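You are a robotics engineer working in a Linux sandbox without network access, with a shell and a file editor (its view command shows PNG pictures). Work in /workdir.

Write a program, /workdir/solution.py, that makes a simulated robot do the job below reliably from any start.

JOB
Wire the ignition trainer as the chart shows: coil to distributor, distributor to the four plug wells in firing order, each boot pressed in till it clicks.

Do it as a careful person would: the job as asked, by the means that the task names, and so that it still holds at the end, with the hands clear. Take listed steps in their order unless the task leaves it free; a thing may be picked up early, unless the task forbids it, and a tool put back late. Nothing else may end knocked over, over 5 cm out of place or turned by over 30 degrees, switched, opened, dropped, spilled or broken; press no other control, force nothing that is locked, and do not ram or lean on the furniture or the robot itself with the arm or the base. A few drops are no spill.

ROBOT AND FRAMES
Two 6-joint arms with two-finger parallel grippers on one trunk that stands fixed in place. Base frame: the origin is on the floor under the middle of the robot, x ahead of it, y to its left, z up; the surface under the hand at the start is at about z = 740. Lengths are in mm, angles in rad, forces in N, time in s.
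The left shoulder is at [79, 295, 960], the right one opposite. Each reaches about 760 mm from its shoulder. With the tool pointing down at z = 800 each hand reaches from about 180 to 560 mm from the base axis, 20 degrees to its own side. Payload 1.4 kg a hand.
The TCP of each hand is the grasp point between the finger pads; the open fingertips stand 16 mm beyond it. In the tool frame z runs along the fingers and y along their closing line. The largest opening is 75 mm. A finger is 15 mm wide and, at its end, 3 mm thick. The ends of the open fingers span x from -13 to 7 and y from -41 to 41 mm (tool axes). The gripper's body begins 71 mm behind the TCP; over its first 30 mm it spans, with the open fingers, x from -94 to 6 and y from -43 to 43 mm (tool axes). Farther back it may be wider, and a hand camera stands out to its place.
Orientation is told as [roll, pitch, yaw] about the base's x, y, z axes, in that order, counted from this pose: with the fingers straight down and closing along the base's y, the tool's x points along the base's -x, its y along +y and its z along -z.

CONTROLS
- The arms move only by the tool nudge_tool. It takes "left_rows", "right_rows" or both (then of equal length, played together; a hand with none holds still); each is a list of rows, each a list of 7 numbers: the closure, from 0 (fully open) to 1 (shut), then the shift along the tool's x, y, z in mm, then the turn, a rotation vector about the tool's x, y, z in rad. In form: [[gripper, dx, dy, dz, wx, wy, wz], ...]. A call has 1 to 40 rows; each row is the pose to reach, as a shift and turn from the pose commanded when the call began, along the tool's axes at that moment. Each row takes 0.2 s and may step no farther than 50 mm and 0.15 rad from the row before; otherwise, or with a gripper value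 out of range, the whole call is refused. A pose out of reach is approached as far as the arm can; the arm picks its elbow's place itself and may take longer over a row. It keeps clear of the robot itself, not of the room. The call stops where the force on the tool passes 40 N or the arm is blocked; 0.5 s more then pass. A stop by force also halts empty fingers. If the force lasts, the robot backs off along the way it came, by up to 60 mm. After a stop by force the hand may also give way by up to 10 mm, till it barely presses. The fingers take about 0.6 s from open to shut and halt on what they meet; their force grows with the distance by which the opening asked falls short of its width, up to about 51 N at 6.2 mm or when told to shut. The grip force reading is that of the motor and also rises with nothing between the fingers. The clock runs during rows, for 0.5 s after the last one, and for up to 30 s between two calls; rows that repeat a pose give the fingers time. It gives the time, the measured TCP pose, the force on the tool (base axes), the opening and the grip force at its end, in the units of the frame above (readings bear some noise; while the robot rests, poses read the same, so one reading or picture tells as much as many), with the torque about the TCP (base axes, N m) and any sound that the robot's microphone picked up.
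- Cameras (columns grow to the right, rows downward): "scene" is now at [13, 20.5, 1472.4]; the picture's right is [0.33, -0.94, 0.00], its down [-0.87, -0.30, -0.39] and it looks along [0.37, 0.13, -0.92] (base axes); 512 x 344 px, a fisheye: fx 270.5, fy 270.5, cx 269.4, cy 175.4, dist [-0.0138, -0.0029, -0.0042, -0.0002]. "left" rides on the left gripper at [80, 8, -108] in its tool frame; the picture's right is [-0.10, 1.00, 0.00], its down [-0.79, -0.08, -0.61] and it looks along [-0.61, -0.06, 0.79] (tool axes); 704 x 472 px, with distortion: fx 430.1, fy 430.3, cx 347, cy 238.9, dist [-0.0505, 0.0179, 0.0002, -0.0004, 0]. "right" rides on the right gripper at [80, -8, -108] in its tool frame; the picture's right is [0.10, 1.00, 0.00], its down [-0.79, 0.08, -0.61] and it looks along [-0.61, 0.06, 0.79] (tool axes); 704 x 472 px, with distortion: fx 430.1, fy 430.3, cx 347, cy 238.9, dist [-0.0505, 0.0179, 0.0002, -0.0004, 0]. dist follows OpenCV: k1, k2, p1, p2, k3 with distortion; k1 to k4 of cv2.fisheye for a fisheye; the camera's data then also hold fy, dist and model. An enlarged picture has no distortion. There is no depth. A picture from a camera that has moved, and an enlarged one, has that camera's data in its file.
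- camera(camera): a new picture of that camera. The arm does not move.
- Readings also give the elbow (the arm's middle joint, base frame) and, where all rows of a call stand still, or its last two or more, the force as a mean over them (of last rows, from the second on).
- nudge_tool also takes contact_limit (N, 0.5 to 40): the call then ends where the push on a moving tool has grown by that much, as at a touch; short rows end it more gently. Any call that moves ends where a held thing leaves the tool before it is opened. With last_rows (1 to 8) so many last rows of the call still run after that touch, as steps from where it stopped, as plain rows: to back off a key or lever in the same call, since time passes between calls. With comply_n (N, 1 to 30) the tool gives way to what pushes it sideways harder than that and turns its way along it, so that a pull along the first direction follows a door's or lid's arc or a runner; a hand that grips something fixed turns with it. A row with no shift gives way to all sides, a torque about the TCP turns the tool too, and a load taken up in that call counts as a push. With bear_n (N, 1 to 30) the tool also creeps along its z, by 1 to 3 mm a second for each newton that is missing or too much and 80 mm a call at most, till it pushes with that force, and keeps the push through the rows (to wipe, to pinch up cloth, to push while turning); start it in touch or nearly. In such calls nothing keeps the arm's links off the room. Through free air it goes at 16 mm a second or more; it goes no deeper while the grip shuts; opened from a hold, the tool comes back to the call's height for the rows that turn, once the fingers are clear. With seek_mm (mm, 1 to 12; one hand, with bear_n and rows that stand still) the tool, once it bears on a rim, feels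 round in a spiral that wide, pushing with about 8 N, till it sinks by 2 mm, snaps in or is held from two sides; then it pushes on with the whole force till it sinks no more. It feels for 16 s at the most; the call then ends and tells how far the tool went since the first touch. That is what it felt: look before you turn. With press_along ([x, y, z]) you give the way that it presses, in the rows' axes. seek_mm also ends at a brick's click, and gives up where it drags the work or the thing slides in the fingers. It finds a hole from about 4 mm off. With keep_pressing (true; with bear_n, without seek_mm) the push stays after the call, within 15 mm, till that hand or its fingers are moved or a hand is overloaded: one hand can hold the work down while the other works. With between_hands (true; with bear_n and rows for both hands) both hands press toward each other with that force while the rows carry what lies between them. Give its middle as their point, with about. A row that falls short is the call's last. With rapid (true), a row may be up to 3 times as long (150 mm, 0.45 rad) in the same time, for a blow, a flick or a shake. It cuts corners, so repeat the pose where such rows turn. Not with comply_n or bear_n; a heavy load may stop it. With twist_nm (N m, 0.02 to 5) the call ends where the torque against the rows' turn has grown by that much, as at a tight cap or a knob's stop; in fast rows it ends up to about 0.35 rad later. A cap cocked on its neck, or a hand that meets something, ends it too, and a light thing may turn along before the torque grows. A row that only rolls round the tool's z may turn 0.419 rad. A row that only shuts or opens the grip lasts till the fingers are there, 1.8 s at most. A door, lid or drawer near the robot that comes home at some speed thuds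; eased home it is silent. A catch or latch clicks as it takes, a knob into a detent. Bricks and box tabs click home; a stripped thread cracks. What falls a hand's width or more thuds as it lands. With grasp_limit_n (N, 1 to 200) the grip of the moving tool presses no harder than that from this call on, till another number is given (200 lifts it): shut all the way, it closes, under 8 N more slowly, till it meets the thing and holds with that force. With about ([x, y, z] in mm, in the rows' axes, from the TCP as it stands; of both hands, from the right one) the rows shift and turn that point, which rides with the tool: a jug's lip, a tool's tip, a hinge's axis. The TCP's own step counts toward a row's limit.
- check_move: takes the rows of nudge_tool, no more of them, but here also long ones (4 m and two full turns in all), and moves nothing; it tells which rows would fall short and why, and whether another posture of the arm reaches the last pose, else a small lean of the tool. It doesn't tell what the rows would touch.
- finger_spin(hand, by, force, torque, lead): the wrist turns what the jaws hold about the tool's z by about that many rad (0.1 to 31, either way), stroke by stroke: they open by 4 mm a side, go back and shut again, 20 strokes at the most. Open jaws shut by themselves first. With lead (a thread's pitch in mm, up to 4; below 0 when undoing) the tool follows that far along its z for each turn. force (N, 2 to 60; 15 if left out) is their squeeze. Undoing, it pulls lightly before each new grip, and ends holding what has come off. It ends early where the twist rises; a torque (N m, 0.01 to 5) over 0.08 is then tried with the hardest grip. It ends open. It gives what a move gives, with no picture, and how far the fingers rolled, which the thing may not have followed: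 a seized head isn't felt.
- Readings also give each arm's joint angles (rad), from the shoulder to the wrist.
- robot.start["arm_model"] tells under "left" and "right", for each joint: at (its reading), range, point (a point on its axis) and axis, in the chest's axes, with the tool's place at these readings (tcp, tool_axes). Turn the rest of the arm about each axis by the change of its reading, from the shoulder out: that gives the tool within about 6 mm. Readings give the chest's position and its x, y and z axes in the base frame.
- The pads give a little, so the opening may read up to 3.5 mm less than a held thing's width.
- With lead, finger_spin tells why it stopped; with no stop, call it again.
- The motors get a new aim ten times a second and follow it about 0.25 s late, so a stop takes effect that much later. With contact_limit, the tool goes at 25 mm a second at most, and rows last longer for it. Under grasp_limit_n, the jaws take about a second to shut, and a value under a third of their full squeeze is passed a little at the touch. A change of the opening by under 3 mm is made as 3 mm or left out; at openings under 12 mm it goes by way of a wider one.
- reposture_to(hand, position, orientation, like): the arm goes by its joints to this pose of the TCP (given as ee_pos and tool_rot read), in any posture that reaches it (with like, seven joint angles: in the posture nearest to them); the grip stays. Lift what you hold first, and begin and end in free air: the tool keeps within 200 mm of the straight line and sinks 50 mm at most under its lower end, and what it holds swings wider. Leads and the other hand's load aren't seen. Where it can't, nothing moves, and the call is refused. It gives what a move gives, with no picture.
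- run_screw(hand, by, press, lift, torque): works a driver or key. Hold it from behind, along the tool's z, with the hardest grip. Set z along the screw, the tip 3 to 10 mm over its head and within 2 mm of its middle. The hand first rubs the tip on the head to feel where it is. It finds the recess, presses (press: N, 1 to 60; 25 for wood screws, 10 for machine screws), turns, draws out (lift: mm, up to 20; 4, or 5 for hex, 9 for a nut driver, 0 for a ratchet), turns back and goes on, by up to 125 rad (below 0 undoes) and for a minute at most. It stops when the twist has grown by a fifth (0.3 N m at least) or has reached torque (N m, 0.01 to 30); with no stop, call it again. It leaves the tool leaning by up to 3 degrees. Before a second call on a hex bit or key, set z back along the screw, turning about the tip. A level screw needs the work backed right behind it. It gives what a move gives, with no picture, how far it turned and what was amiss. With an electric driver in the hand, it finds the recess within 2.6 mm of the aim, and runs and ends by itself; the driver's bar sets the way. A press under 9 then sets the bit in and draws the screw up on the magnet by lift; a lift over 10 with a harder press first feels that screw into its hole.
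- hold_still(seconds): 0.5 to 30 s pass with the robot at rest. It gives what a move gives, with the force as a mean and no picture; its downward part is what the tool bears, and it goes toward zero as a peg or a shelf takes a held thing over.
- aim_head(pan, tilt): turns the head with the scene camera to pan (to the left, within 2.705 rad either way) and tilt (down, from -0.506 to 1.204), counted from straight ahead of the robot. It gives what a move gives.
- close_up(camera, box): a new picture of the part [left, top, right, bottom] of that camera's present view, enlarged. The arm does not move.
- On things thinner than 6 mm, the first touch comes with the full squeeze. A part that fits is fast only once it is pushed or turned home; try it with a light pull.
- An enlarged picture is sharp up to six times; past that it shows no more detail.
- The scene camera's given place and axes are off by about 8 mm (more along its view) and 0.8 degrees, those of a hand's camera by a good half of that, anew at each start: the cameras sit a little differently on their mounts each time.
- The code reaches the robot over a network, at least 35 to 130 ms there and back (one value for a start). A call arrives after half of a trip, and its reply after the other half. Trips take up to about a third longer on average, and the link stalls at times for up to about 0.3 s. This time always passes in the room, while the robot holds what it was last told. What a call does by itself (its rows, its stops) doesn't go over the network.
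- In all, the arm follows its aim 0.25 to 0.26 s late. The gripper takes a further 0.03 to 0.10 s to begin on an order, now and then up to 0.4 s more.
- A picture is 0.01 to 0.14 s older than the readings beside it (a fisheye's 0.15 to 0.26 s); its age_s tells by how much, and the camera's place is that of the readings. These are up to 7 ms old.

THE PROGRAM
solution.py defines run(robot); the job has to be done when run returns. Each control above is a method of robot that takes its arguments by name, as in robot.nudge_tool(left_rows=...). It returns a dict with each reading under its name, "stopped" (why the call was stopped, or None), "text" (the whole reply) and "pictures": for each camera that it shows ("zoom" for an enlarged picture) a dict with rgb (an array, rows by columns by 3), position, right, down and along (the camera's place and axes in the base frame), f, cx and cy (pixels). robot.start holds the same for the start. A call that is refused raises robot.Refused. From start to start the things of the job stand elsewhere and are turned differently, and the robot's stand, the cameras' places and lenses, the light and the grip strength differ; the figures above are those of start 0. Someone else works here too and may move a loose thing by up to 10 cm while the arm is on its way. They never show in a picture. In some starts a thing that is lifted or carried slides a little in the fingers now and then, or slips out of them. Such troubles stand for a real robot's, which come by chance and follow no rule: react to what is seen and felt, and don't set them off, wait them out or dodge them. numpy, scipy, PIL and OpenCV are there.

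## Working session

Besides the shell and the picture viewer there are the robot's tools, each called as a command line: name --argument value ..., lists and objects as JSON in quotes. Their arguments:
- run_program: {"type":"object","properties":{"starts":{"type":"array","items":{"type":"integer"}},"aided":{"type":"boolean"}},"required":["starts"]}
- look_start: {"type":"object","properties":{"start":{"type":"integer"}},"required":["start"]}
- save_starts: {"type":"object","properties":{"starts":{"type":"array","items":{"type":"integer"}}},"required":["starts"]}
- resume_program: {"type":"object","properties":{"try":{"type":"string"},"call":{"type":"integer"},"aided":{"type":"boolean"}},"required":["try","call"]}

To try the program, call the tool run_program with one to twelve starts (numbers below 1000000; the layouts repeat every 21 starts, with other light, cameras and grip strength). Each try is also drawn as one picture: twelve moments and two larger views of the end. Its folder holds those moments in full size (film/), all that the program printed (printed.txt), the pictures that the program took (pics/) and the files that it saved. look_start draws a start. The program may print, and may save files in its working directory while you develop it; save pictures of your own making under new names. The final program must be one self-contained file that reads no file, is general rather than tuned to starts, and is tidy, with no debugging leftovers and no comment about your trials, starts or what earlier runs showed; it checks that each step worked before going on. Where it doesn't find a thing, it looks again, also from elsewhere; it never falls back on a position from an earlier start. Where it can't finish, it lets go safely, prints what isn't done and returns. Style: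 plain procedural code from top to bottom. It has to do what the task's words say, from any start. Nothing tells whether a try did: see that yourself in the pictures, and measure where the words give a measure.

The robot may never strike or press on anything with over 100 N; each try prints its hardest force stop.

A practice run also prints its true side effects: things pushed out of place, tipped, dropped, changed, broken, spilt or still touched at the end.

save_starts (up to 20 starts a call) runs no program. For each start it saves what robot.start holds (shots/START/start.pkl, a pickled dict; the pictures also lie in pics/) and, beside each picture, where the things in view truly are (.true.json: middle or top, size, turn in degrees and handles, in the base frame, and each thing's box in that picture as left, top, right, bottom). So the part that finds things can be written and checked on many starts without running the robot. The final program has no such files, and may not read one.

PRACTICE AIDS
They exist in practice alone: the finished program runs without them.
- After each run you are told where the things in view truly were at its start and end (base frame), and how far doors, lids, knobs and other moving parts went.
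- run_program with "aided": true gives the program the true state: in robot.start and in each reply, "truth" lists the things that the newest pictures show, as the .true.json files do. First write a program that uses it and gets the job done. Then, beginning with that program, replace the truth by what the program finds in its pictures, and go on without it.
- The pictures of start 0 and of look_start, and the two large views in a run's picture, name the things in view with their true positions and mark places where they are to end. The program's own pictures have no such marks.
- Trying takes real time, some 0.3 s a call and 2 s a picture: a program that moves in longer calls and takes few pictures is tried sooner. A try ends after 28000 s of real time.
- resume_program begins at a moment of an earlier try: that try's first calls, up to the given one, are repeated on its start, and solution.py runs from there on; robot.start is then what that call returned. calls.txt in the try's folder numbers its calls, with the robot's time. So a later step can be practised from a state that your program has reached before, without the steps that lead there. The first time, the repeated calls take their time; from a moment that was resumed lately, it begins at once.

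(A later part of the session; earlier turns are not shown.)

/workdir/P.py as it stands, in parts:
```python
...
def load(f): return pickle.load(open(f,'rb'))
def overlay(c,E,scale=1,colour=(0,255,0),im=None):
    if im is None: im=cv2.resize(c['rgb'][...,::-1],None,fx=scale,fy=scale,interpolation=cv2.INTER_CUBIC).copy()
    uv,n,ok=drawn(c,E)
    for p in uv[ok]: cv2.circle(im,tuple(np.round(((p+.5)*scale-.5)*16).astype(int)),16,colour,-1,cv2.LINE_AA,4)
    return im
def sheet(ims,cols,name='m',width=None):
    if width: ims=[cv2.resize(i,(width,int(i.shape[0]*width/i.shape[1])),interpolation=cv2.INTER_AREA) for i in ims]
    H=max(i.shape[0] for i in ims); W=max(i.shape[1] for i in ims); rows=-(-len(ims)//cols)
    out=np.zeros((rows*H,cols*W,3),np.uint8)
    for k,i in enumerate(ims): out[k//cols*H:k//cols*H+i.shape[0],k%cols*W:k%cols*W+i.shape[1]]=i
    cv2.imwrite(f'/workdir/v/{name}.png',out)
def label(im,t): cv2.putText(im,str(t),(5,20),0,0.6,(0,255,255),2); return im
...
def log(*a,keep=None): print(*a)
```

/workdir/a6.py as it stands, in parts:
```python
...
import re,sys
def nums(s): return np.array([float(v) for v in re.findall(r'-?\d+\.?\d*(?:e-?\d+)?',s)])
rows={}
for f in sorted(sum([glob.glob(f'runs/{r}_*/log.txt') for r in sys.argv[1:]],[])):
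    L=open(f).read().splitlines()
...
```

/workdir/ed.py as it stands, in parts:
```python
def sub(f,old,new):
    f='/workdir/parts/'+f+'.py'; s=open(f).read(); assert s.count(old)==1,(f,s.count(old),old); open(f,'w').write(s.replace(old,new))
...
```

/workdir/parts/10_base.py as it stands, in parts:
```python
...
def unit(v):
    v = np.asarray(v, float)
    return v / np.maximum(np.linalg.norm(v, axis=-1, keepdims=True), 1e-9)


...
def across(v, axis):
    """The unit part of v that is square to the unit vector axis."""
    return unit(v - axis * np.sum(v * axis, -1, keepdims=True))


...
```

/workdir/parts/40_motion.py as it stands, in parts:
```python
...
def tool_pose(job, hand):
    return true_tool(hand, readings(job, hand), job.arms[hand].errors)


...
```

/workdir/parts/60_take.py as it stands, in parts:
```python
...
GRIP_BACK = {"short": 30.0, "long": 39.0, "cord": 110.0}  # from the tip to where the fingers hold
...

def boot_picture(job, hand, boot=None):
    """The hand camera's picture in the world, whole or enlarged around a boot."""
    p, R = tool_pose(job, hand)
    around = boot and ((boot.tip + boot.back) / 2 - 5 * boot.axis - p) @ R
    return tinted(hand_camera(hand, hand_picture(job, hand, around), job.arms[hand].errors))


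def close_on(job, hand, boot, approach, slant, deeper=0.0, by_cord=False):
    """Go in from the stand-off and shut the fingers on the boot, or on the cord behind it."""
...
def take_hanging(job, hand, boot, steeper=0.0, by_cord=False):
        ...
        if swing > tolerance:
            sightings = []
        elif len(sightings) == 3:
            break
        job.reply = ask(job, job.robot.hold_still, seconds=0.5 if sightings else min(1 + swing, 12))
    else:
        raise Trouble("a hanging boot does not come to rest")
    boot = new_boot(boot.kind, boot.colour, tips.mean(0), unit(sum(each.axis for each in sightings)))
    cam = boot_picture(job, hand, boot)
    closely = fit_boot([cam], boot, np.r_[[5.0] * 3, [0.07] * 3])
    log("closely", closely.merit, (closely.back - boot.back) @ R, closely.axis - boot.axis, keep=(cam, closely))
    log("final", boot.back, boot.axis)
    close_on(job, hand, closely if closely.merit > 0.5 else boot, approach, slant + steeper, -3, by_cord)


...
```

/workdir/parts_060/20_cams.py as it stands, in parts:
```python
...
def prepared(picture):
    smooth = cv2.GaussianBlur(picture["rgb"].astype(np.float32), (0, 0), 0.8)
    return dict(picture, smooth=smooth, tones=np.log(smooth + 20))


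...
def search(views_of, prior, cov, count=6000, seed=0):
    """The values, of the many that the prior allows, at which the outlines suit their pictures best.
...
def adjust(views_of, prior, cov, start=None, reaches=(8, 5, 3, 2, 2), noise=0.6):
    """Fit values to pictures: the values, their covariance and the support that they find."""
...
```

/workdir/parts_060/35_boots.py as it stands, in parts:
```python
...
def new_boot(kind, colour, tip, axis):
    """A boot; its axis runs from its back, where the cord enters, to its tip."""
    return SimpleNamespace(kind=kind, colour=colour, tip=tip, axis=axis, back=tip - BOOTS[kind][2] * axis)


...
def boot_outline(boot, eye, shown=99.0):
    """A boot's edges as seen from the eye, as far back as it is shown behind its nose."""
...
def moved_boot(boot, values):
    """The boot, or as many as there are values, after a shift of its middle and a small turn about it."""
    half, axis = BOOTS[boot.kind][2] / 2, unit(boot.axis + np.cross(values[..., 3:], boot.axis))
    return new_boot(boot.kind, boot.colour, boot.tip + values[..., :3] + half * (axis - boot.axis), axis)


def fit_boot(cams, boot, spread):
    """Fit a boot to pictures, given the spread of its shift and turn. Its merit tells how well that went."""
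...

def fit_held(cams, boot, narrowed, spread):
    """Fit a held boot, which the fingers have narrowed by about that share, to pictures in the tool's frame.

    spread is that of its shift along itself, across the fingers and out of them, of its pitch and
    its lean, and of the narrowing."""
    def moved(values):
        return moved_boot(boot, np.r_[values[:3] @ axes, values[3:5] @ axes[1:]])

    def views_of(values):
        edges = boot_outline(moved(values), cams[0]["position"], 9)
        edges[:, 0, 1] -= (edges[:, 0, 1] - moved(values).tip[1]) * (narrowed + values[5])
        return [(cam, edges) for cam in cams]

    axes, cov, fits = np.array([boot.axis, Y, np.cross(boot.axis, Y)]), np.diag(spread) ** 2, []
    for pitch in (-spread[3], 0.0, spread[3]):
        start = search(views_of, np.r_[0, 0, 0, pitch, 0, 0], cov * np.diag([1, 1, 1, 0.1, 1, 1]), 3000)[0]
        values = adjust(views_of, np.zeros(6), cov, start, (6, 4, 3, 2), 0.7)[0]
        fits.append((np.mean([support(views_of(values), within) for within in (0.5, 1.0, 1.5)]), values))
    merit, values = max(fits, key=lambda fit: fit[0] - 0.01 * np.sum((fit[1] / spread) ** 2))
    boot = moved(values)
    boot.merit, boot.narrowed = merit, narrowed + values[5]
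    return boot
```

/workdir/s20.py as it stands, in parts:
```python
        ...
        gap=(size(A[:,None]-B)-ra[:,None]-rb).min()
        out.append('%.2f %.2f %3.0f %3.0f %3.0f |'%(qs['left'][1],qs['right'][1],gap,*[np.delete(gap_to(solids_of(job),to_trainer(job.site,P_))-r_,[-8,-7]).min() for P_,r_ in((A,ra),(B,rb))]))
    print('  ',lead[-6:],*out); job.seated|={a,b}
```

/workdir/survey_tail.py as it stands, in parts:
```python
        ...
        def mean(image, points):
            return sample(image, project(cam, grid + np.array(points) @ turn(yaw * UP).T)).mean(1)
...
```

run_program --starts '[1001,1006,1012,1013]'

```text
start 1001: the program ran to its end; ended at 1009 s after 588 calls; force stops 0; side effects: none; picture: runs/068_start1001/film.png
truly, at the start (base frame, mm): blue coil lead middle [442.0, 176.0, 745.0]; short boot middle [462.0, 322.0, 749.0], turned -7.0 degrees; short boot middle [422.0, 29.0, 749.0], turned 172.0 degrees; shortest red lead middle [405.0, -303.0, 747.0]; short boot middle [416.0, -135.0, 749.0], turned -5.0 degrees; long boot middle [385.0, -480.0, 749.0], turned 176.0 degrees; short red lead middle [360.0, -109.0, 750.0]; short boot middle [388.0, 99.0, 749.0], turned -2.0 degrees; long boot middle [274.0, -311.0, 749.0], turned 152.0 degrees; long red lead middle [365.0, 35.0, 744.0]; short boot middle [372.0, 308.0, 749.0], turned 0.0 degrees; long boot middle [358.0, -248.0, 749.0], turned 178.0 degrees; longest red lead middle [321.0, -119.0, 744.0]; short boot middle [300.0, 203.0, 749.0], turned 172.0 degrees; long boot middle [342.0, -451.0, 749.0], turned 4.0 degrees
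truly, at the end (base frame, mm): blue coil lead middle [554.0, 127.0, 934.0]; short boot middle [546.0, 73.0, 857.0], turned 45.0 degrees; short boot middle [545.0, 178.0, 851.0], turned 126.0 degrees; shortest red lead middle [550.0, 3.0, 920.0]; short boot middle [520.0, 49.0, 843.0], turned 67.0 degrees; long boot middle [545.0, -53.0, 812.0], turned 157.0 degrees; short red lead middle [550.0, -50.0, 939.0]; short boot middle [570.0, 48.0, 843.0], turned 19.0 degrees; long boot middle [545.0, -141.0, 812.0], turned -150.0 degrees; long red lead middle [535.0, -69.0, 953.0]; short boot middle [520.0, 98.0, 843.0], turned -28.0 degrees; long boot middle [545.0, -229.0, 812.0], turned 120.0 degrees; longest red lead middle [532.0, -103.0, 957.0]; long boot middle [545.0, -317.0, 812.0], turned 83.0 degrees; thermostat carton middle [375.0, 585.0, 754.0], turned -84.0 degrees; brown kit box left front ear middle [345.0, 749.0, 741.0], turned to -0.0 degrees (shut 90.0, open 0.0)
truly, parts that move: brown kit box left front ear turns from 90 (shut) to 0 (open) degrees: -0 at the start, -0 to -0 on the way, -0 at the end
Setback: the left hand has taken its boot badly.
All five leads are plugged in.

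start 1006: the program ran to its end; ended at 1059 s after 624 calls; force stops 0; side effects: none; picture: runs/068_start1006/film.png
truly, at the start (base frame, mm): blue coil lead middle [406.0, 299.0, 745.0]; short boot middle [435.0, 444.0, 749.0], turned -11.0 degrees; short boot middle [376.0, 155.0, 749.0], turned 168.0 degrees; shortest red lead middle [369.0, -198.0, 746.0]; short boot middle [383.0, -31.0, 749.0], turned 174.0 degrees; long boot middle [366.0, -376.0, 749.0], turned -2.0 degrees; short red lead middle [363.0, 29.0, 751.0]; short boot middle [349.0, 239.0, 749.0], turned 179.0 degrees; long boot middle [423.0, -184.0, 755.0], turned 13.0 degrees; long red lead middle [306.0, 2.0, 744.0]; short boot middle [290.0, 273.0, 749.0], turned 13.0 degrees; long boot middle [263.0, -274.0, 749.0], turned -19.0 degrees; longest red lead middle [262.0, 88.0, 744.0]; short boot middle [274.0, 410.0, 749.0], turned 60.0 degrees; long boot middle [249.0, -245.0, 749.0], turned 177.0 degrees
truly, at the end (base frame, mm): blue coil lead middle [505.0, 227.0, 934.0]; short boot middle [496.0, 173.0, 857.0], turned 29.0 degrees; short boot middle [495.0, 278.0, 851.0], turned 136.0 degrees; shortest red lead middle [496.0, 104.0, 922.0]; short boot middle [470.0, 149.0, 843.0], turned 4.0 degrees; long boot middle [495.0, 47.0, 812.0], turned -133.0 degrees; short red lead middle [497.0, 49.0, 938.0]; short boot middle [520.0, 148.0, 843.0], turned 11.0 degrees; long boot middle [495.0, -41.0, 812.0], turned -150.0 degrees; long red lead middle [487.0, 30.0, 954.0]; short boot middle [470.0, 198.0, 843.0], turned -41.0 degrees; long boot middle [495.0, -128.0, 813.0], turned 127.0 degrees; longest red lead middle [483.0, -4.0, 958.0]; long boot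 middle [495.0, -216.0, 812.0], turned 87.0 degrees; thermostat carton middle [325.0, 685.0, 754.0], turned -84.0 degrees; oil seal carton middle [425.0, 682.0, 749.0], turned -95.0 degrees
All five leads are plugged in.

start 1012: the program ran to its end; ended at 948 s after 567 calls; force stops 0; side effects: none; picture: runs/068_start1012/film.png
truly, at the start (base frame, mm): blue coil lead middle [388.0, 171.0, 745.0]; short boot middle [390.0, 319.0, 749.0], turned 0.0 degrees; short boot middle [385.0, 24.0, 749.0], turned 178.0 degrees; shortest red lead middle [371.0, -234.0, 745.0]; short boot middle [387.0, -67.0, 749.0], turned -5.0 degrees; long boot middle [343.0, -410.0, 749.0], turned 169.0 degrees; short red lead middle [330.0, -63.0, 748.0]; short boot middle [362.0, 146.0, 749.0], turned 177.0 degrees; long boot middle [274.0, -279.0, 749.0], turned -26.0 degrees; long red lead middle [326.0, -14.0, 744.0]; short boot middle [339.0, 259.0, 749.0], turned 1.0 degrees; long boot middle [313.0, -296.0, 749.0], turned 177.0 degrees; longest red lead middle [281.0, 61.0, 744.0]; short boot middle [308.0, 383.0, 749.0], turned 132.0 degrees; long boot middle [252.0, -271.0, 749.0], turned 22.0 degrees
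truly, at the end (base frame, mm): blue coil lead middle [505.0, 127.0, 935.0]; short boot middle [495.0, 178.0, 851.0], turned -37.0 degrees; short boot middle [496.0, 73.0, 857.0], turned -160.0 degrees; shortest red lead middle [492.0, 2.0, 923.0]; short boot middle [470.0, 49.0, 843.0], turned 10.0 degrees; long boot middle [495.0, -53.0, 812.0], turned -143.0 degrees; short red lead middle [495.0, -54.0, 937.0]; short boot middle [520.0, 48.0, 843.0], turned 2.0 degrees; long boot middle [495.0, -141.0, 812.0], turned -141.0 degrees; long red lead middle [493.0, -71.0, 953.0]; short boot middle [470.0, 98.0, 843.0], turned -26.0 degrees; long boot middle [495.0, -229.0, 812.0], turned 120.0 degrees; longest red lead middle [481.0, -103.0, 957.0]; long boot middle [495.0, -317.0, 812.0], turned 85.0 degrees; thermostat carton middle [325.0, 585.0, 754.0], turned -84.0 degrees; brown kit box left front ear middle [295.0, 749.0, 741.0], turned to -0.0 degrees (shut 90.0, open 0.0)
truly, parts that move: brown kit box left side turns from 90 (shut) to 0 (open) degrees: 0 at the start, 0 to 0 on the way, 0 at the end; brown kit box left front ear turns from 90 (shut) to 0 (open) degrees: -0 at the start, -0 to -0 on the way, -0 at the end
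All five leads are plugged in.

start 1013: the program ran to its end; ended at 1102 s after 636 calls; force stops 1, the hardest at 40 N; side effects: none; picture: runs/068_start1013/film.png
truly, at the start (base frame, mm): blue coil lead middle [345.0, 169.0, 745.0]; short boot middle [311.0, 312.0, 749.0], turned 13.0 degrees; short boot middle [381.0, 26.0, 749.0], turned -166.0 degrees; shortest red lead middle [384.0, -209.0, 745.0]; short boot middle [394.0, -42.0, 749.0], turned 1.0 degrees; long boot middle [375.0, -387.0, 749.0], turned -2.0 degrees; short red lead middle [361.0, -73.0, 748.0]; short boot middle [380.0, 138.0, 749.0], turned 174.0 degrees; long boot middle [367.0, -295.0, 749.0], turned 3.0 degrees; long red lead middle [313.0, -45.0, 744.0]; short boot middle [318.0, 228.0, 749.0], turned 0.0 degrees; long boot middle [313.0, -328.0, 749.0], turned 180.0 degrees; longest red lead middle [283.0, 81.0, 744.0]; short boot middle [303.0, 403.0, 749.0], turned 170.0 degrees; long boot middle [262.0, -251.0, 749.0], turned -3.0 degrees
truly, at the end (base frame, mm): blue coil lead middle [507.0, 176.0, 934.0]; short boot middle [495.0, 227.0, 851.0], turned -29.0 degrees; short boot middle [496.0, 123.0, 857.0], turned -166.0 degrees; shortest red lead middle [495.0, 54.0, 923.0]; short boot middle [470.0, 99.0, 843.0], turned 4.0 degrees; long boot middle [495.0, -3.0, 812.0], turned -125.0 degrees; short red lead middle [499.0, -1.0, 938.0]; short boot middle [520.0, 98.0, 843.0], turned 26.0 degrees; long boot middle [495.0, -91.0, 812.0], turned -156.0 degrees; long red lead middle [484.0, -14.0, 954.0]; short boot middle [470.0, 148.0, 843.0], turned 59.0 degrees; long boot middle [495.0, -179.0, 812.0], turned -143.0 degrees; longest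 red lead middle [485.0, -56.0, 959.0]; short boot middle [520.0, 148.0, 843.0], turned -45.0 degrees; long boot middle [495.0, -267.0, 812.0], turned 94.0 degrees; thermostat carton middle [325.0, 635.0, 754.0], turned -84.0 degrees
Setback: the left hand has to take its boot anew.
All five leads are plugged in.
```

```bash
cd /workdir; for r in runs/068_*; do echo $r; grep -E "closely|[0-9] grip |gap|TROUBLE" $r/log.txt | awk '/closely/{printf "%s |", $0; n=1; next} /gap/{printf "%s |",$0; next} /TROUBLE/{print; next} n==1{print; n=0}' | sed 's/  */ /g' | cut -c1-230; done; grep -n -B12 "TROUBLE" runs/068_start1013/log.txt | cut -c1-160
```

```text
runs/068_start1001
 58 closely 0.89 [ 0.53 0.13 -2.01] [-0.01 0.01 -0. ] [k17] | 63 grip right 15.15 -3.11 
 146 closely 0.63 [ 2.71 0.27 -5.56] [0.01 0.04 0.01] [k44] | 152 grip left 13.24 -4.91 
 155 TROUBLE the left hand has taken its boot badly [k46]
 170 closely 0.86 [ 0.28 0.03 -3.34] [ 0. -0.02 -0.01] [k52] | 176 grip left 14.38 -1.13 
 295 closely 0.87 [ 0.32 0.11 -1.57] [-0. 0.02 0. ] [k86] | 301 grip right 13.87 -0.05 
 396 closely 0.89 [-0.29 -0.46 0.31] [-0. 0.05 -0. ] [k114] | 402 grip right 11.84 1.44 
 498 closely 0.84 [ 2.47 0.53 -8.82] [ 0. -0.03 -0. ] [k141] | 505 grip right 9.78 0.95 
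 538 closely 0.87 [-0.27 0.27 0.88] [ 0. -0.01 -0. ] [k154] | 542 gap (array([-70.85, -6.74, -21.96]), 28.5) | 545 grip right 14.65 -1.38 
runs/068_start1006
 66 closely 0.83 [-0.4 0.39 1.26] [ 0.01 -0.01 0. ] [k21] | 71 grip right 9.23 1.14 
 172 closely 0.86 [ 0.27 0.08 -1.36] [ 0. -0. -0.] [k48] | 178 grip left 12.16 0.08 
 286 closely 0.79 [ 1.66 0.32 -1.22] [ 0. 0.04 -0. ] [k82] | 292 grip right 11.78 -0.0 
 410 closely 0.8 [-1.96 -3.06 6.62] [-0. 0.04 -0. ] [k116] | 416 grip right 11.14 -3.63 
 512 closely 0.84 [ 1.26 0.14 -2.75] [ 0. -0.02 -0. ] [k145] | 518 grip right 10.48 0.77 
 555 closely 0.89 [ 2.06 -0.08 -4.32] [-0. 0.04 0. ] [k158] | 559 gap (array([-63.14, -8.25, -20.27]), 22.9) | 562 grip right 10.65 1.24 
runs/068_start1012
 56 closely 0.85 [-0.24 0.56 1.06] [ 0.01 -0.02 0.01] [k17] | 61 grip right 10.83 0.96 
 161 closely 0.53 [ 0.79 0.35 -2.88] [0.06 0. 0. ] [k47] | 167 grip left 5.16 4.03 
 275 closely 0.18 [ 1.18 0.12 -3.51] [-0. 0.05 -0. ] [k78] | 280 grip right 7.06 1.08 
 363 closely 0.19 [ 1.12 -0.21 -3.35] [ 0. 0.03 -0. ] [k104] | 369 grip right 16.73 -3.12 
 455 closely 0.7 [ 3.16 0.27 -8.33] [0.01 0. 0. ] [k131] | 462 grip right 10.57 4.36 
 510 closely 0.74 [ 3.25 -0.29 -8.18] [ 0. 0.01 -0. ] [k147] | 514 gap (array([-66.45, -9.51, -27.51]), 22.0) | 517 grip right 9.23 2.92 
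runs/068_start1013
 78 closely 0.85 [ 1.2 -0.04 -4.21] [-0. 0.01 -0.01] [k20] | 83 grip right 10.67 1.69 
 166 closely 0.72 [ 2.25 1.72 -7.57] [-0.03 -0.04 -0.01] [k46] | 171 grip left 18.72 -2.14 
 207 TROUBLE the left hand has to take its boot anew [k58]
 236 closely 0.86 [ 1.68 0.75 -5.65] [-0. -0.02 -0. ] [k64] | 242 grip left 8.15 1.96 
 347 closely 0.86 [ 1.06 0.39 -3.58] [ 0. -0.01 -0. ] [k92] | 353 grip left 9.98 -0.1 
 440 closely 0.86 [ 1.35 1.53 -4.47] [-0. 0.02 -0. ] [k119] | 446 grip right 11.26 -0.29 
 528 closely 0.86 [ 1.05 0.5 -5.86] [ 0. -0.03 -0. ] [k144] | 534 grip right -0.02 4.05 
 575 closely 0.89 [ 0.01 -0.1 -0.11] [-0.01 -0.01 0. ] [k157] | 579 gap (array([-67.5 , -5.93, -19.78]), 27.1) | 582 grip right 11.5 0.96 
165- 192 aim [1.58 1.09 0.74 1.01 1.53] 
166- 194 trainer 0.7 0.72 [ 1.06 -0.16  0.18] [k55]
167- 194   well 1 down [ 2.45 -0.14 -4.51] tilt [-1.6  0.1] wind [-1  3 -7  2  2  5] droop [  1   1 -10   0   3   4] 359 
168- 195   ! nudge_tool None ['heard: snap'] 
169- 195   well 1 F20 [  2.49  -0.38 -20.91] tilt [ 0.1 -0.1] wind [  0  -2 -12   8  -1   2] droop [  1   1 -10   0   3   4] 365 
170- 196 [k56]
171- 199 back [-1.04 -1.39 -1.96] [-1.8, -0.7, -0.8] 
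172- 200 back [-0.32 -1.14  0.37] [-0.8, 0.4, -0.4] 
173- 201 back [ 0.43 -0.58  0.68] [-0.4, -0.5, 0.6] 
174- 201 STEP lead 1 ['left'] 372.4 
175- 204 held left 0.77 [25.29  1.32 30.17] 71.01 0.03 0.32 9.7 [k57]
176- 204 grip left 21.46 -3.24 
177: 207 TROUBLE the left hand has to take its boot anew [k58]
```

```bash
cd /workdir && grep -E "^ (14[6-9]|15[0-5]) " runs/068_start1001/log.txt | cut -c1-150; grep -E "^ 5(2[0-9]|3[0-4]) " runs/068_start1013/log.txt | cut -c1-150; python - <<'EOF'
from P import *
ims=[]
for r,k in (('1001',44),('1001',45),('1012',47),('1012',78),('1012',104),('1013',46),('1013',144),('1013',145)):
    c,b=load(f'runs/068_start{r}/k{k}.pkl'); ims.append(label(overlay(c,boot_outline(b,c['position'])),f'{r} {k}'))
sheet(ims,4,width=470)
EOF
```

```text
 146 closely 0.63 [ 2.71  0.27 -5.56] [0.01 0.04 0.01] [k44]
 146 final [351.43  -4.53 882.58] [-0.03  0.16 -0.99] 
 149 at grip [ 3.79 -1.29 -3.4 ] [ 0.01  0.01 -0.01] 
 150 opening 10.2 51.2 
 152 held left 0.97 [24.26 -0.12 19.61] 75.27 -0.0 0.35 10.2 [k45]
 152 grip left 13.24 -4.91 
 155 TROUBLE the left hand has taken its boot badly [k46]
 155 STEP lead 1 ['right'] 280.6 
 521 spot 0.97 [-1.49  1.15  8.08] [-0.    0.1  -0.99] [k140]
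 523 spot 0.94 [-0.14 -6.46 -1.09] [ 0.02  0.15 -0.99] [k141]
 523 hanging 0.0 950.5 
 525 spot 0.94 [-0.12 -6.3  -1.02] [ 0.02  0.15 -0.99] [k142]
 525 hanging 0.08 951.9 
 527 spot 0.91 [ 0.23 -4.81 -2.09] [ 0.01  0.15 -0.99] [k143]
 527 hanging 1.17 953.3 
 528 closely 0.86 [ 1.05  0.5  -5.86] [ 0.   -0.03 -0.  ] [k144]
 528 final [328.4   -4.7  876.68] [ 0.02  0.15 -0.99] 
 530 at grip [ 1.18 -0.73 -2.11] [-0. -0. -0.] 
 531 opening 5.9 50.2 
 531 STEP lead 2 ['left', 'right'] 960.6 
 534 held right 0.8 [37.31 -0.59 21.47] 60.06 0.0 0.39 10.4 [k145]
 534 grip right -0.02 4.05 
 534 CHECKPOINT frontwell2 
```

View /workdir/v/m.png

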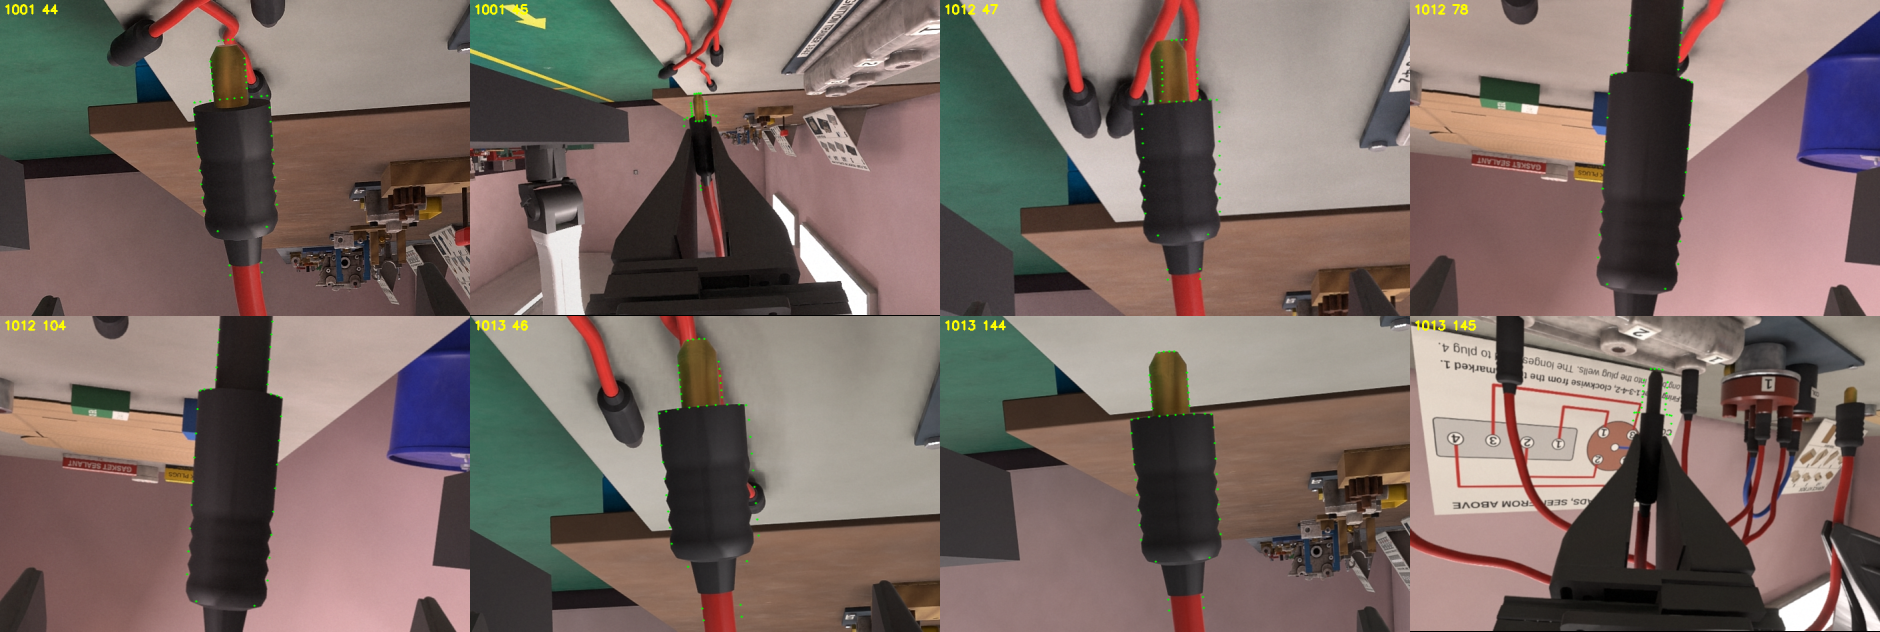

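```bash
cd /workdir && cat > a7.py <<'EOF'
from P import *
import re,sys
def nums(s): return np.array([float(v) for v in re.findall(r'-?\d+\.?\d*(?:e-?\d+)?',s)])
def refit(cam,boot,spread,seeds=2):
    def views_of(values): return [(cam, boot_outline(moved_boot(boot, values), cam["position"]))]
    cov=np.diag(spread)**2; fits=[]
    for start in [np.zeros(6)]+[search(views_of,np.zeros(6),cov,3000,s)[0] for s in range(seeds)]:
        fits.append(adjust(views_of,np.zeros(6),cov,start,(6,4,2,2),0.8))
    v,_,fit=max(fits,key=lambda f:f[2]-0.01*np.sum((f[0]/spread)**2))
    b=moved_boot(boot,v); b.merit=fit; return b
out=[]
for f in sorted(sum([glob.glob(f'runs/{r}_*/log.txt') for r in sys.argv[1:]],[])):
    L=open(f).read().splitlines(); D=f[:-7]
    for i,l in enumerate(L):
        if ' closely ' in l:
            seg=L[i+1:i+9]; g=[s for s in seg if re.search(r'\d grip ',s)]; a=[s for s in seg if 'at grip' in s]; h=[s for s in seg if ' held ' in s]
            if not g or any('STEP' in s for s in seg[:seg.index(g[0])]): continue
            k=int(l.split('[k')[1][:-1]); cam,cl=load(f'{D}k{k}.pkl'); cam=prepared(cam); ss=[load(f'{D}k{k-j}.pkl')[1] for j in (1,2,3)]
            boot=new_boot(cl.kind,cl.colour,np.mean([s.tip for s in ss],0),unit(sum(s.axis for s in ss)))
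            used=cl if cl.merit>0.5 else boot
            way=across(cam['along'],used.axis); gp=lambda b:(b.tip-GRIP_BACK[b.kind]*b.axis)
            true=gp(used)@way+(nums(g[0])[1]-9+nums(a[0])[3])*0.92
            r=refit(cam,boot,np.r_[[5.]*3,[.07]*3])
            e=[gp(b)@way-true for b in (boot,cl,r)]; out.append(e); print(D[5:-1],k,cl.kind,np.array(e),'%.2f %.2f'%(cl.merit,r.merit))
out=np.array(out); print(out.mean(0),out.std(0))
EOF
python a7.py 068
```

```text
068_start1001 17 short [-1.29 -3.23 -3.22] 0.89 0.79
068_start1001 44 short [ 5.87 -0.77  1.81] 0.63 0.59
068_start1001 52 short [ 0.93 -2.05 -2.  ] 0.86 0.77
068_start1001 86 long [ 0.07 -0.95 -0.95] 0.87 0.79
068_start1001 114 long [-1.33  0.23  0.23] 0.89 0.84
068_start1001 154 short [-2.82 -2.   -1.99] 0.87 0.75
068_start1006 21 short [1.95 3.13 3.25] 0.83 0.73
068_start1006 48 short [1.72 0.36 0.35] 0.86 0.74
068_start1006 82 long [ 0.38 -0.4  -0.4 ] 0.79 0.71
068_start1006 116 long [-5.69  1.84  1.84] 0.80 0.69
068_start1006 158 short [5.5  1.27 1.28] 0.89 0.79
068_start1012 17 short [0.23 1.09 1.16] 0.85 0.75
068_start1012 47 short [9.42 6.31 2.88] 0.53 0.67
068_start1012 78 long [4.53 2.05 1.99] 0.18 0.77
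068_start1012 104 long [-4.54 -7.33 -7.2 ] 0.19 0.82
068_start1012 147 short [11.31  2.69  2.7 ] 0.74 0.75
068_start1013 20 short [7.02 2.83 2.89] 0.85 0.72
068_start1013 46 short [ 1.42 -5.98  1.16] 0.72 0.75
068_start1013 64 short [8.42 2.81 2.78] 0.86 0.76
068_start1013 92 short [5.25 1.67 1.68] 0.86 0.75
068_start1013 119 long [ 4.91  0.8  -0.3 ] 0.86 0.78
068_start1013 157 short [0.85 0.68 0.72] 0.89 0.79
[2.46 0.23 0.49] [4.35 2.98 2.4 ]
```

```bash
cd /workdir && python - <<'EOF'
from ed import *
sub('35_boots','''def fit_held(cams, boot, narrowed, spread):''','''def refit_boot(cam, boot):
    """Fit a boot whose place is known to some millimetres by its outline alone. Gives it as it was if that fails."""
    def views_of(values):
        return [(cam, boot_outline(moved_boot(boot, values), cam["position"]))]

    spread = np.r_[[5.0] * 3, [0.07] * 3]
    prior = np.zeros(6), np.diag(spread) ** 2
    starts = [prior[0]] + [search(views_of, *prior, 3000, seed)[0] for seed in range(2)]
    values, _, fit = max((adjust(views_of, *prior, start, (6, 4, 2, 2), 0.8) for start in starts),
                         key=lambda fit: fit[2] - 0.01 * np.sum((fit[0] / spread) ** 2))
    log("closely", fit, values, keep=(cam, moved_boot(boot, values)))
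    return moved_boot(boot, values) if fit > 0.5 else boot


def fit_held(cams, boot, narrowed, spread):''')
sub('60_take','''    cam = boot_picture(job, hand, boot)
    closely = fit_boot([cam], boot, np.r_[[5.0] * 3, [0.07] * 3])
    log("closely", closely.merit, (closely.back - boot.back) @ R, closely.axis - boot.axis, keep=(cam, closely))
    log("final", boot.back, boot.axis)
    close_on(job, hand, closely if closely.merit > 0.5 else boot, approach, slant + steeper, -3, by_cord)
''','''    p, R = tool_pose(job, hand)
    boot = refit_boot(boot_picture(job, hand, ((boot.tip + boot.back) / 2 - p) @ R), boot)
    log("final", boot.back, boot.axis)
    close_on(job, hand, boot, approach, slant + steeper, -3, by_cord)
''')
sub('60_take','''def boot_picture(job, hand, boot=None):
    """The hand camera's picture in the world, whole or enlarged around a boot."""
    p, R = tool_pose(job, hand)
    around = boot and ((boot.tip + boot.back) / 2 - 5 * boot.axis - p) @ R
    return''','''def boot_picture(job, hand, around=None):
    return''')
EOF
cat parts/30_trainer.py
```

```text
# ---------------------------------------------------------------- the trainer

# Solids are upright blocks with round corners: middle (x, y), half sizes, corner radius and top.
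TRAINER_SOLIDS = np.array(
    [(0, -153, 72, 306, 0, 746), (0, -258, 34, 160, 10, 790), (0, 0, 0, 0, 48, 819), (0, 104, 0, 0, 26, 826)]
    + [(x, y, 0, 0, 16 if "well" in name else 10, z) for name, (x, y, z) in SOCKETS.items()], float)
RING = np.linspace(0, 2 * np.pi, 12, endpoint=False)


def gap_to(solids, points):
    beside = size(np.maximum(np.abs(points[..., None, :2] - solids[:, :2]) - solids[:, 2:4], 0)) - solids[:, 4]
    return np.maximum(beside, points[..., None, 2] - solids[:, 5]).min(-1)


def to_world(site, points):
    return np.asarray(points, float) @ site.axes.T + site.origin


def to_trainer(site, points):
    return (points - site.origin) @ site.axes


def with_boots(seated):
    """The trainer's solids with the boots that are in these sockets."""
    boots = [(x, y, 0, 0, BOOT_RADIUS, z + (50 if "well" in name else 36))
             for name, (x, y, z) in SOCKETS.items() if name in seated]
    return np.vstack([TRAINER_SOLIDS, *boots])


def socket_outline(name, eye, empty, count):
    """A socket's edges as seen from the eye, in the trainer's frame, with count samples on a short edge."""
    bore, rim, wall = {"well": (5.9, 13.5, 15.6), "coil": (4.3, 8.1, 10.3)}.get(name[:4], (4.3, 7.3, 9.4))
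    mouth = np.array(SOCKETS[name], float)
    sight, fan = unit(eye - mouth), np.linspace(0.5, 1.2, count)
    parts, rims = [flanks(eye, mouth - 2 * UP, mouth - 10 * UP, wall, ANY, count)], []
    angles = np.arctan2(sight[1], sight[0]) + np.r_[-fan, fan]
    if empty:
        rims.append(arc(mouth, rim, ANY, angles + np.pi * (sight[2] > 0)))
    if empty and sight[2] > 0.08:
        ring = np.linspace(0, 2 * np.pi, 3 * count, endpoint=False)
        parts.append(arc(mouth, bore, DARK if "well" in name else ANY, ring))
    if "well" not in name:
        rims.append(arc(mouth - 1.2 * UP, wall, ANY, angles[::2]))
        rims.append(arc(mouth, rim, ANY, angles[1::2]) if empty else arc(mouth, 8.9, -DARK, angles[1::2]))
    for edges in rims if sight[2] < 0.4 else ():
        edges[:, 2] = UP
        parts.append(edges)
    return np.concatenate(parts)


def trainer_outline(site, eye, seated=(), target=None):
    """The trainer's edges that can be seen from the eye, in the world; those of a target socket more densely."""
    eye, parts = to_trainer(site, eye), []
    blocks = ((PLATE, TABLE, DARK, (50, 30, 14, 14)),  # the plate, its name tag and the cover's flange
              ((-69.2, -54.9, -353.1, -162.9, 746), 746, -DARK, (12, 12, 5, 5)),
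              ((-50.2, 50.2, -434.9, -80.7, 753), 746, -DARK, (20, 0, 8, 8)))
    for (near, far, right, left, top), foot, tone, counts in blocks:
        sides = (((near, right), (near, left), -X), ((far, right), (far, left), X),
                 ((near, right), (far, right), -Y), ((near, left), (far, left), Y))
        for (a, b, outward), count in zip(sides, counts):
            z = foot if (eye[:2] - a) @ outward[:2] > 0 else top
            parts.append(line((*a, z), (*b, z), outward, tone, count))
    parts += [arc(np.array([-61, y, 749.3]), 5.3, -DARK, RING[::2]) for y in (143.2, -449.2)]
    parts += [socket_outline(name, eye, name not in seated, 10 if name == target else 4) for name in SOCKETS]
    skirt = arc(790.1 * UP, 47.7, RED, np.arctan2(eye[1], eye[0]) + np.linspace(-1.2, 1.2, 14))
    skirt[:, 2] = -UP
    edges = np.concatenate(parts + [skirt, flanks(eye, 792 * UP, 814 * UP, 47.7, RED, 6),
                                    flanks(eye, 104 * Y + 755 * UP, 104 * Y + 805 * UP, 26.7, DARK, 6)])
    sights = edges[:, :1] + unit(eye - edges[:, :1]) * np.r_[3:30:3, 30:240:7][:, None]
    edges = edges[(gap_to(with_boots(seated), sights) > -1.5).all(1)]
    edges[:, :3] = edges[:, :3] @ site.axes.T
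    edges[:, 0] += site.origin
    return edges


def spot_trainer(cam):
    """The trainer's rough place and yaw: a dark plate with a red cap, on a light table."""
    tones = cam["tones"]
    light, red = tones.mean(2), np.clip(-tones @ RED, 0, 0.4).astype(np.float32)
    near, _, right, left, top = PLATE
    ys = np.linspace(right + 15, left - 15, 16)
    plate = ([(near + 7, y, top) for y in ys if not -330 < y < -180]
             + [(near + 25, y, top) for y in (60, 100, 140, -70)] + [(x, right + 8, top) for x in (-40, 0, 40)])
    around = ([(near - 10, y, TABLE) for y in ys] + [(-30, y, 790) for y in np.linspace(-100, -420, 8)]
              + [(x, y, TABLE) for x in (-50, -20) for y in (left + 12, right - 12)])
    cap = [(x, y, 822) for x in (-35, -10, 10, 35) for y in (-12, 12)] + [(0, y, 824) for y in (-38, 38, 86, 122)]
    grid = np.stack(np.meshgrid(np.arange(330, 680, 5.0), np.arange(-150, 450, 5.0), [0]), -1).reshape(-1, 1, 3)
    found = []
    for yaw in np.linspace(-0.3, 0.3, 21):
        dark, bright, capped = (sample(image, project(cam, grid + points @ about(UP, yaw).T)).mean(1)
                                for image, points in ((light, plate), (light, around), (red, cap)))
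        merit = bright - dark + 2 * capped
        found.append((merit.max(), *grid[merit.argmax(), 0, :2], yaw))
    return np.array(max(found)[1:])


def site_at(values):
    return SimpleNamespace(origin=np.r_[values[:2], 0], yaw=values[2], axes=about(UP, values[2]))


def fit_trainer(cams, rough, seated, known):
    """The trainer's place and yaw, unless they are known, with the scene camera's error and the support for them."""
    first, doubt = site_at(rough), np.array([12, 12, 0.025]) / (1000 if known else 1)
    edges = trainer_outline(first, cams[0]["position"], seated)

    def views_of(values):
        moved, shifted = site_at(values), edges.copy()
        shifted[:, 0] = to_world(moved, to_trainer(first, edges[:, 0]))
        return [(nudged_camera(cam, values[3:]), shifted) for cam in cams]

    prior = np.r_[rough, np.zeros(6)]
    start = search(views_of, prior, np.diag([*doubt, 3, 3, 8, 0.005, 0.005, 0.005]) ** 2)[0]
    values, _, fit = adjust(views_of, prior, np.diag([*4 * doubt, 5, 5, 8, 0.008, 0.008, 0.008]) ** 2, start)
    return values, fit
```

save_starts --starts '[5000,5001,5002,5003,5004,5005,5006,5007,5008,5009,5010,5011,5012,5013,5014,5015,5016,5017,5018,5019]'

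```text
shots/5000: start.pkl, pics/000_scene.true.json, pics/000_right.true.json, pics/000_left.true.json
shots/5001: start.pkl, pics/000_scene.true.json, pics/000_right.true.json, pics/000_left.true.json
shots/5002: start.pkl, pics/000_scene.true.json, pics/000_right.true.json, pics/000_left.true.json
shots/5003: start.pkl, pics/000_scene.true.json, pics/000_right.true.json, pics/000_left.true.json
shots/5004: start.pkl, pics/000_scene.true.json, pics/000_right.true.json, pics/000_left.true.json
shots/5005: start.pkl, pics/000_scene.true.json, pics/000_right.true.json, pics/000_left.true.json
shots/5006: start.pkl, pics/000_scene.true.json, pics/000_right.true.json, pics/000_left.true.json
shots/5007: start.pkl, pics/000_scene.true.json, pics/000_right.true.json, pics/000_left.true.json
shots/5008: start.pkl, pics/000_scene.true.json, pics/000_right.true.json, pics/000_left.true.json
shots/5009: start.pkl, pics/000_scene.true.json, pics/000_right.true.json, pics/000_left.true.json
shots/5010: start.pkl, pics/000_scene.true.json, pics/000_right.true.json, pics/000_left.true.json
shots/5011: start.pkl, pics/000_scene.true.json, pics/000_right.true.json, pics/000_left.true.json
shots/5012: start.pkl, pics/000_scene.true.json, pics/000_right.true.json, pics/000_left.true.json
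shots/5013: start.pkl, pics/000_scene.true.json, pics/000_right.true.json, pics/000_left.true.json
shots/5014: start.pkl, pics/000_scene.true.json, pics/000_right.true.json, pics/000_left.true.json
shots/5015: start.pkl, pics/000_scene.true.json, pics/000_right.true.json, pics/000_left.true.json
shots/5016: start.pkl, pics/000_scene.true.json, pics/000_right.true.json, pics/000_left.true.json
shots/5017: start.pkl, pics/000_scene.true.json, pics/000_right.true.json, pics/000_left.true.json
shots/5018: start.pkl, pics/000_scene.true.json, pics/000_right.true.json, pics/000_left.true.json
shots/5019: start.pkl, pics/000_scene.true.json, pics/000_right.true.json, pics/000_left.true.json
```

save_starts --starts '[5020,5021,5022,5023,5024,5025,5026,5027,5028,5029,5030,5031,5032,5033,5034,5035,5036,5037,5038,5039]'

```text
shots/5020: start.pkl, pics/000_scene.true.json, pics/000_right.true.json, pics/000_left.true.json
shots/5021: start.pkl, pics/000_scene.true.json, pics/000_right.true.json, pics/000_left.true.json
shots/5022: start.pkl, pics/000_scene.true.json, pics/000_right.true.json, pics/000_left.true.json
shots/5023: start.pkl, pics/000_scene.true.json, pics/000_right.true.json, pics/000_left.true.json
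shots/5024: start.pkl, pics/000_scene.true.json, pics/000_right.true.json, pics/000_left.true.json
shots/5025: start.pkl, pics/000_scene.true.json, pics/000_right.true.json, pics/000_left.true.json
shots/5026: start.pkl, pics/000_scene.true.json, pics/000_right.true.json, pics/000_left.true.json
shots/5027: start.pkl, pics/000_scene.true.json, pics/000_right.true.json, pics/000_left.true.json
shots/5028: start.pkl, pics/000_scene.true.json, pics/000_right.true.json, pics/000_left.true.json
shots/5029: start.pkl, pics/000_scene.true.json, pics/000_right.true.json, pics/000_left.true.json
shots/5030: start.pkl, pics/000_scene.true.json, pics/000_right.true.json, pics/000_left.true.json
shots/5031: start.pkl, pics/000_scene.true.json, pics/000_right.true.json, pics/000_left.true.json
shots/5032: start.pkl, pics/000_scene.true.json, pics/000_right.true.json, pics/000_left.true.json
shots/5033: start.pkl, pics/000_scene.true.json, pics/000_right.true.json, pics/000_left.true.json
shots/5034: start.pkl, pics/000_scene.true.json, pics/000_right.true.json, pics/000_left.true.json
shots/5035: start.pkl, pics/000_scene.true.json, pics/000_right.true.json, pics/000_left.true.json
shots/5036: start.pkl, pics/000_scene.true.json, pics/000_right.true.json, pics/000_left.true.json
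shots/5037: start.pkl, pics/000_scene.true.json, pics/000_right.true.json, pics/000_left.true.json
shots/5038: start.pkl, pics/000_scene.true.json, pics/000_right.true.json, pics/000_left.true.json
shots/5039: start.pkl, pics/000_scene.true.json, pics/000_right.true.json, pics/000_left.true.json
```

save_starts --starts '[5040,5041,5042,5043,5044,5045,5046,5047,5048,5049,5050,5051,5052,5053,5054,5055,5056,5057,5058,5059]'

```text
shots/5040: start.pkl, pics/000_scene.true.json, pics/000_right.true.json, pics/000_left.true.json
shots/5041: start.pkl, pics/000_scene.true.json, pics/000_right.true.json, pics/000_left.true.json
shots/5042: start.pkl, pics/000_scene.true.json, pics/000_right.true.json, pics/000_left.true.json
shots/5043: start.pkl, pics/000_scene.true.json, pics/000_right.true.json, pics/000_left.true.json
shots/5044: start.pkl, pics/000_scene.true.json, pics/000_right.true.json, pics/000_left.true.json
shots/5045: start.pkl, pics/000_scene.true.json, pics/000_right.true.json, pics/000_left.true.json
shots/5046: start.pkl, pics/000_scene.true.json, pics/000_right.true.json, pics/000_left.true.json
shots/5047: start.pkl, pics/000_scene.true.json, pics/000_right.true.json, pics/000_left.true.json
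shots/5048: start.pkl, pics/000_scene.true.json, pics/000_right.true.json, pics/000_left.true.json
shots/5049: start.pkl, pics/000_scene.true.json, pics/000_right.true.json, pics/000_left.true.json
shots/5050: start.pkl, pics/000_scene.true.json, pics/000_right.true.json, pics/000_left.true.json
shots/5051: start.pkl, pics/000_scene.true.json, pics/000_right.true.json, pics/000_left.true.json
shots/5052: start.pkl, pics/000_scene.true.json, pics/000_right.true.json, pics/000_left.true.json
shots/5053: start.pkl, pics/000_scene.true.json, pics/000_right.true.json, pics/000_left.true.json
shots/5054: start.pkl, pics/000_scene.true.json, pics/000_right.true.json, pics/000_left.true.json
shots/5055: start.pkl, pics/000_scene.true.json, pics/000_right.true.json, pics/000_left.true.json
shots/5056: start.pkl, pics/000_scene.true.json, pics/000_right.true.json, pics/000_left.true.json
shots/5057: start.pkl, pics/000_scene.true.json, pics/000_right.true.json, pics/000_left.true.json
shots/5058: start.pkl, pics/000_scene.true.json, pics/000_right.true.json, pics/000_left.true.json
shots/5059: start.pkl, pics/000_scene.true.json, pics/000_right.true.json, pics/000_left.true.json
```

save_starts --starts '[5060,5061,5062,5063,5064,5065,5066,5067,5068,5069,5070,5071,5072,5073,5074,5075,5076,5077,5078,5079]'

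```text
shots/5060: start.pkl, pics/000_scene.true.json, pics/000_right.true.json, pics/000_left.true.json
shots/5061: start.pkl, pics/000_scene.true.json, pics/000_right.true.json, pics/000_left.true.json
shots/5062: start.pkl, pics/000_scene.true.json, pics/000_right.true.json, pics/000_left.true.json
shots/5063: start.pkl, pics/000_scene.true.json, pics/000_right.true.json, pics/000_left.true.json
shots/5064: start.pkl, pics/000_scene.true.json, pics/000_right.true.json, pics/000_left.true.json
shots/5065: start.pkl, pics/000_scene.true.json, pics/000_right.true.json, pics/000_left.true.json
shots/5066: start.pkl, pics/000_scene.true.json, pics/000_right.true.json, pics/000_left.true.json
shots/5067: start.pkl, pics/000_scene.true.json, pics/000_right.true.json, pics/000_left.true.json
shots/5068: start.pkl, pics/000_scene.true.json, pics/000_right.true.json, pics/000_left.true.json
shots/5069: start.pkl, pics/000_scene.true.json, pics/000_right.true.json, pics/000_left.true.json
shots/5070: start.pkl, pics/000_scene.true.json, pics/000_right.true.json, pics/000_left.true.json
shots/5071: start.pkl, pics/000_scene.true.json, pics/000_right.true.json, pics/000_left.true.json
shots/5072: start.pkl, pics/000_scene.true.json, pics/000_right.true.json, pics/000_left.true.json
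shots/5073: start.pkl, pics/000_scene.true.json, pics/000_right.true.json, pics/000_left.true.json
shots/5074: start.pkl, pics/000_scene.true.json, pics/000_right.true.json, pics/000_left.true.json
shots/5075: start.pkl, pics/000_scene.true.json, pics/000_right.true.json, pics/000_left.true.json
shots/5076: start.pkl, pics/000_scene.true.json, pics/000_right.true.json, pics/000_left.true.json
shots/5077: start.pkl, pics/000_scene.true.json, pics/000_right.true.json, pics/000_left.true.json
shots/5078: start.pkl, pics/000_scene.true.json, pics/000_right.true.json, pics/000_left.true.json
shots/5079: start.pkl, pics/000_scene.true.json, pics/000_right.true.json, pics/000_left.true.json
```

save_starts --starts '[5080,5081,5082,5083,5084,5085,5086,5087,5088,5089,5090,5091,5092,5093,5094,5095,5096,5097,5098,5099]'

```text
shots/5080: start.pkl, pics/000_scene.true.json, pics/000_right.true.json, pics/000_left.true.json
shots/5081: start.pkl, pics/000_scene.true.json, pics/000_right.true.json, pics/000_left.true.json
shots/5082: start.pkl, pics/000_scene.true.json, pics/000_right.true.json, pics/000_left.true.json
shots/5083: start.pkl, pics/000_scene.true.json, pics/000_right.true.json, pics/000_left.true.json
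shots/5084: start.pkl, pics/000_scene.true.json, pics/000_right.true.json, pics/000_left.true.json
shots/5085: start.pkl, pics/000_scene.true.json, pics/000_right.true.json, pics/000_left.true.json
shots/5086: start.pkl, pics/000_scene.true.json, pics/000_right.true.json, pics/000_left.true.json
shots/5087: start.pkl, pics/000_scene.true.json, pics/000_right.true.json, pics/000_left.true.json
shots/5088: start.pkl, pics/000_scene.true.json, pics/000_right.true.json, pics/000_left.true.json
shots/5089: start.pkl, pics/000_scene.true.json, pics/000_right.true.json, pics/000_left.true.json
shots/5090: start.pkl, pics/000_scene.true.json, pics/000_right.true.json, pics/000_left.true.json
shots/5091: start.pkl, pics/000_scene.true.json, pics/000_right.true.json, pics/000_left.true.json
shots/5092: start.pkl, pics/000_scene.true.json, pics/000_right.true.json, pics/000_left.true.json
shots/5093: start.pkl, pics/000_scene.true.json, pics/000_right.true.json, pics/000_left.true.json
shots/5094: start.pkl, pics/000_scene.true.json, pics/000_right.true.json, pics/000_left.true.json
shots/5095: start.pkl, pics/000_scene.true.json, pics/000_right.true.json, pics/000_left.true.json
shots/5096: start.pkl, pics/000_scene.true.json, pics/000_right.true.json, pics/000_left.true.json
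shots/5097: start.pkl, pics/000_scene.true.json, pics/000_right.true.json, pics/000_left.true.json
shots/5098: start.pkl, pics/000_scene.true.json, pics/000_right.true.json, pics/000_left.true.json
shots/5099: start.pkl, pics/000_scene.true.json, pics/000_right.true.json, pics/000_left.true.json
```

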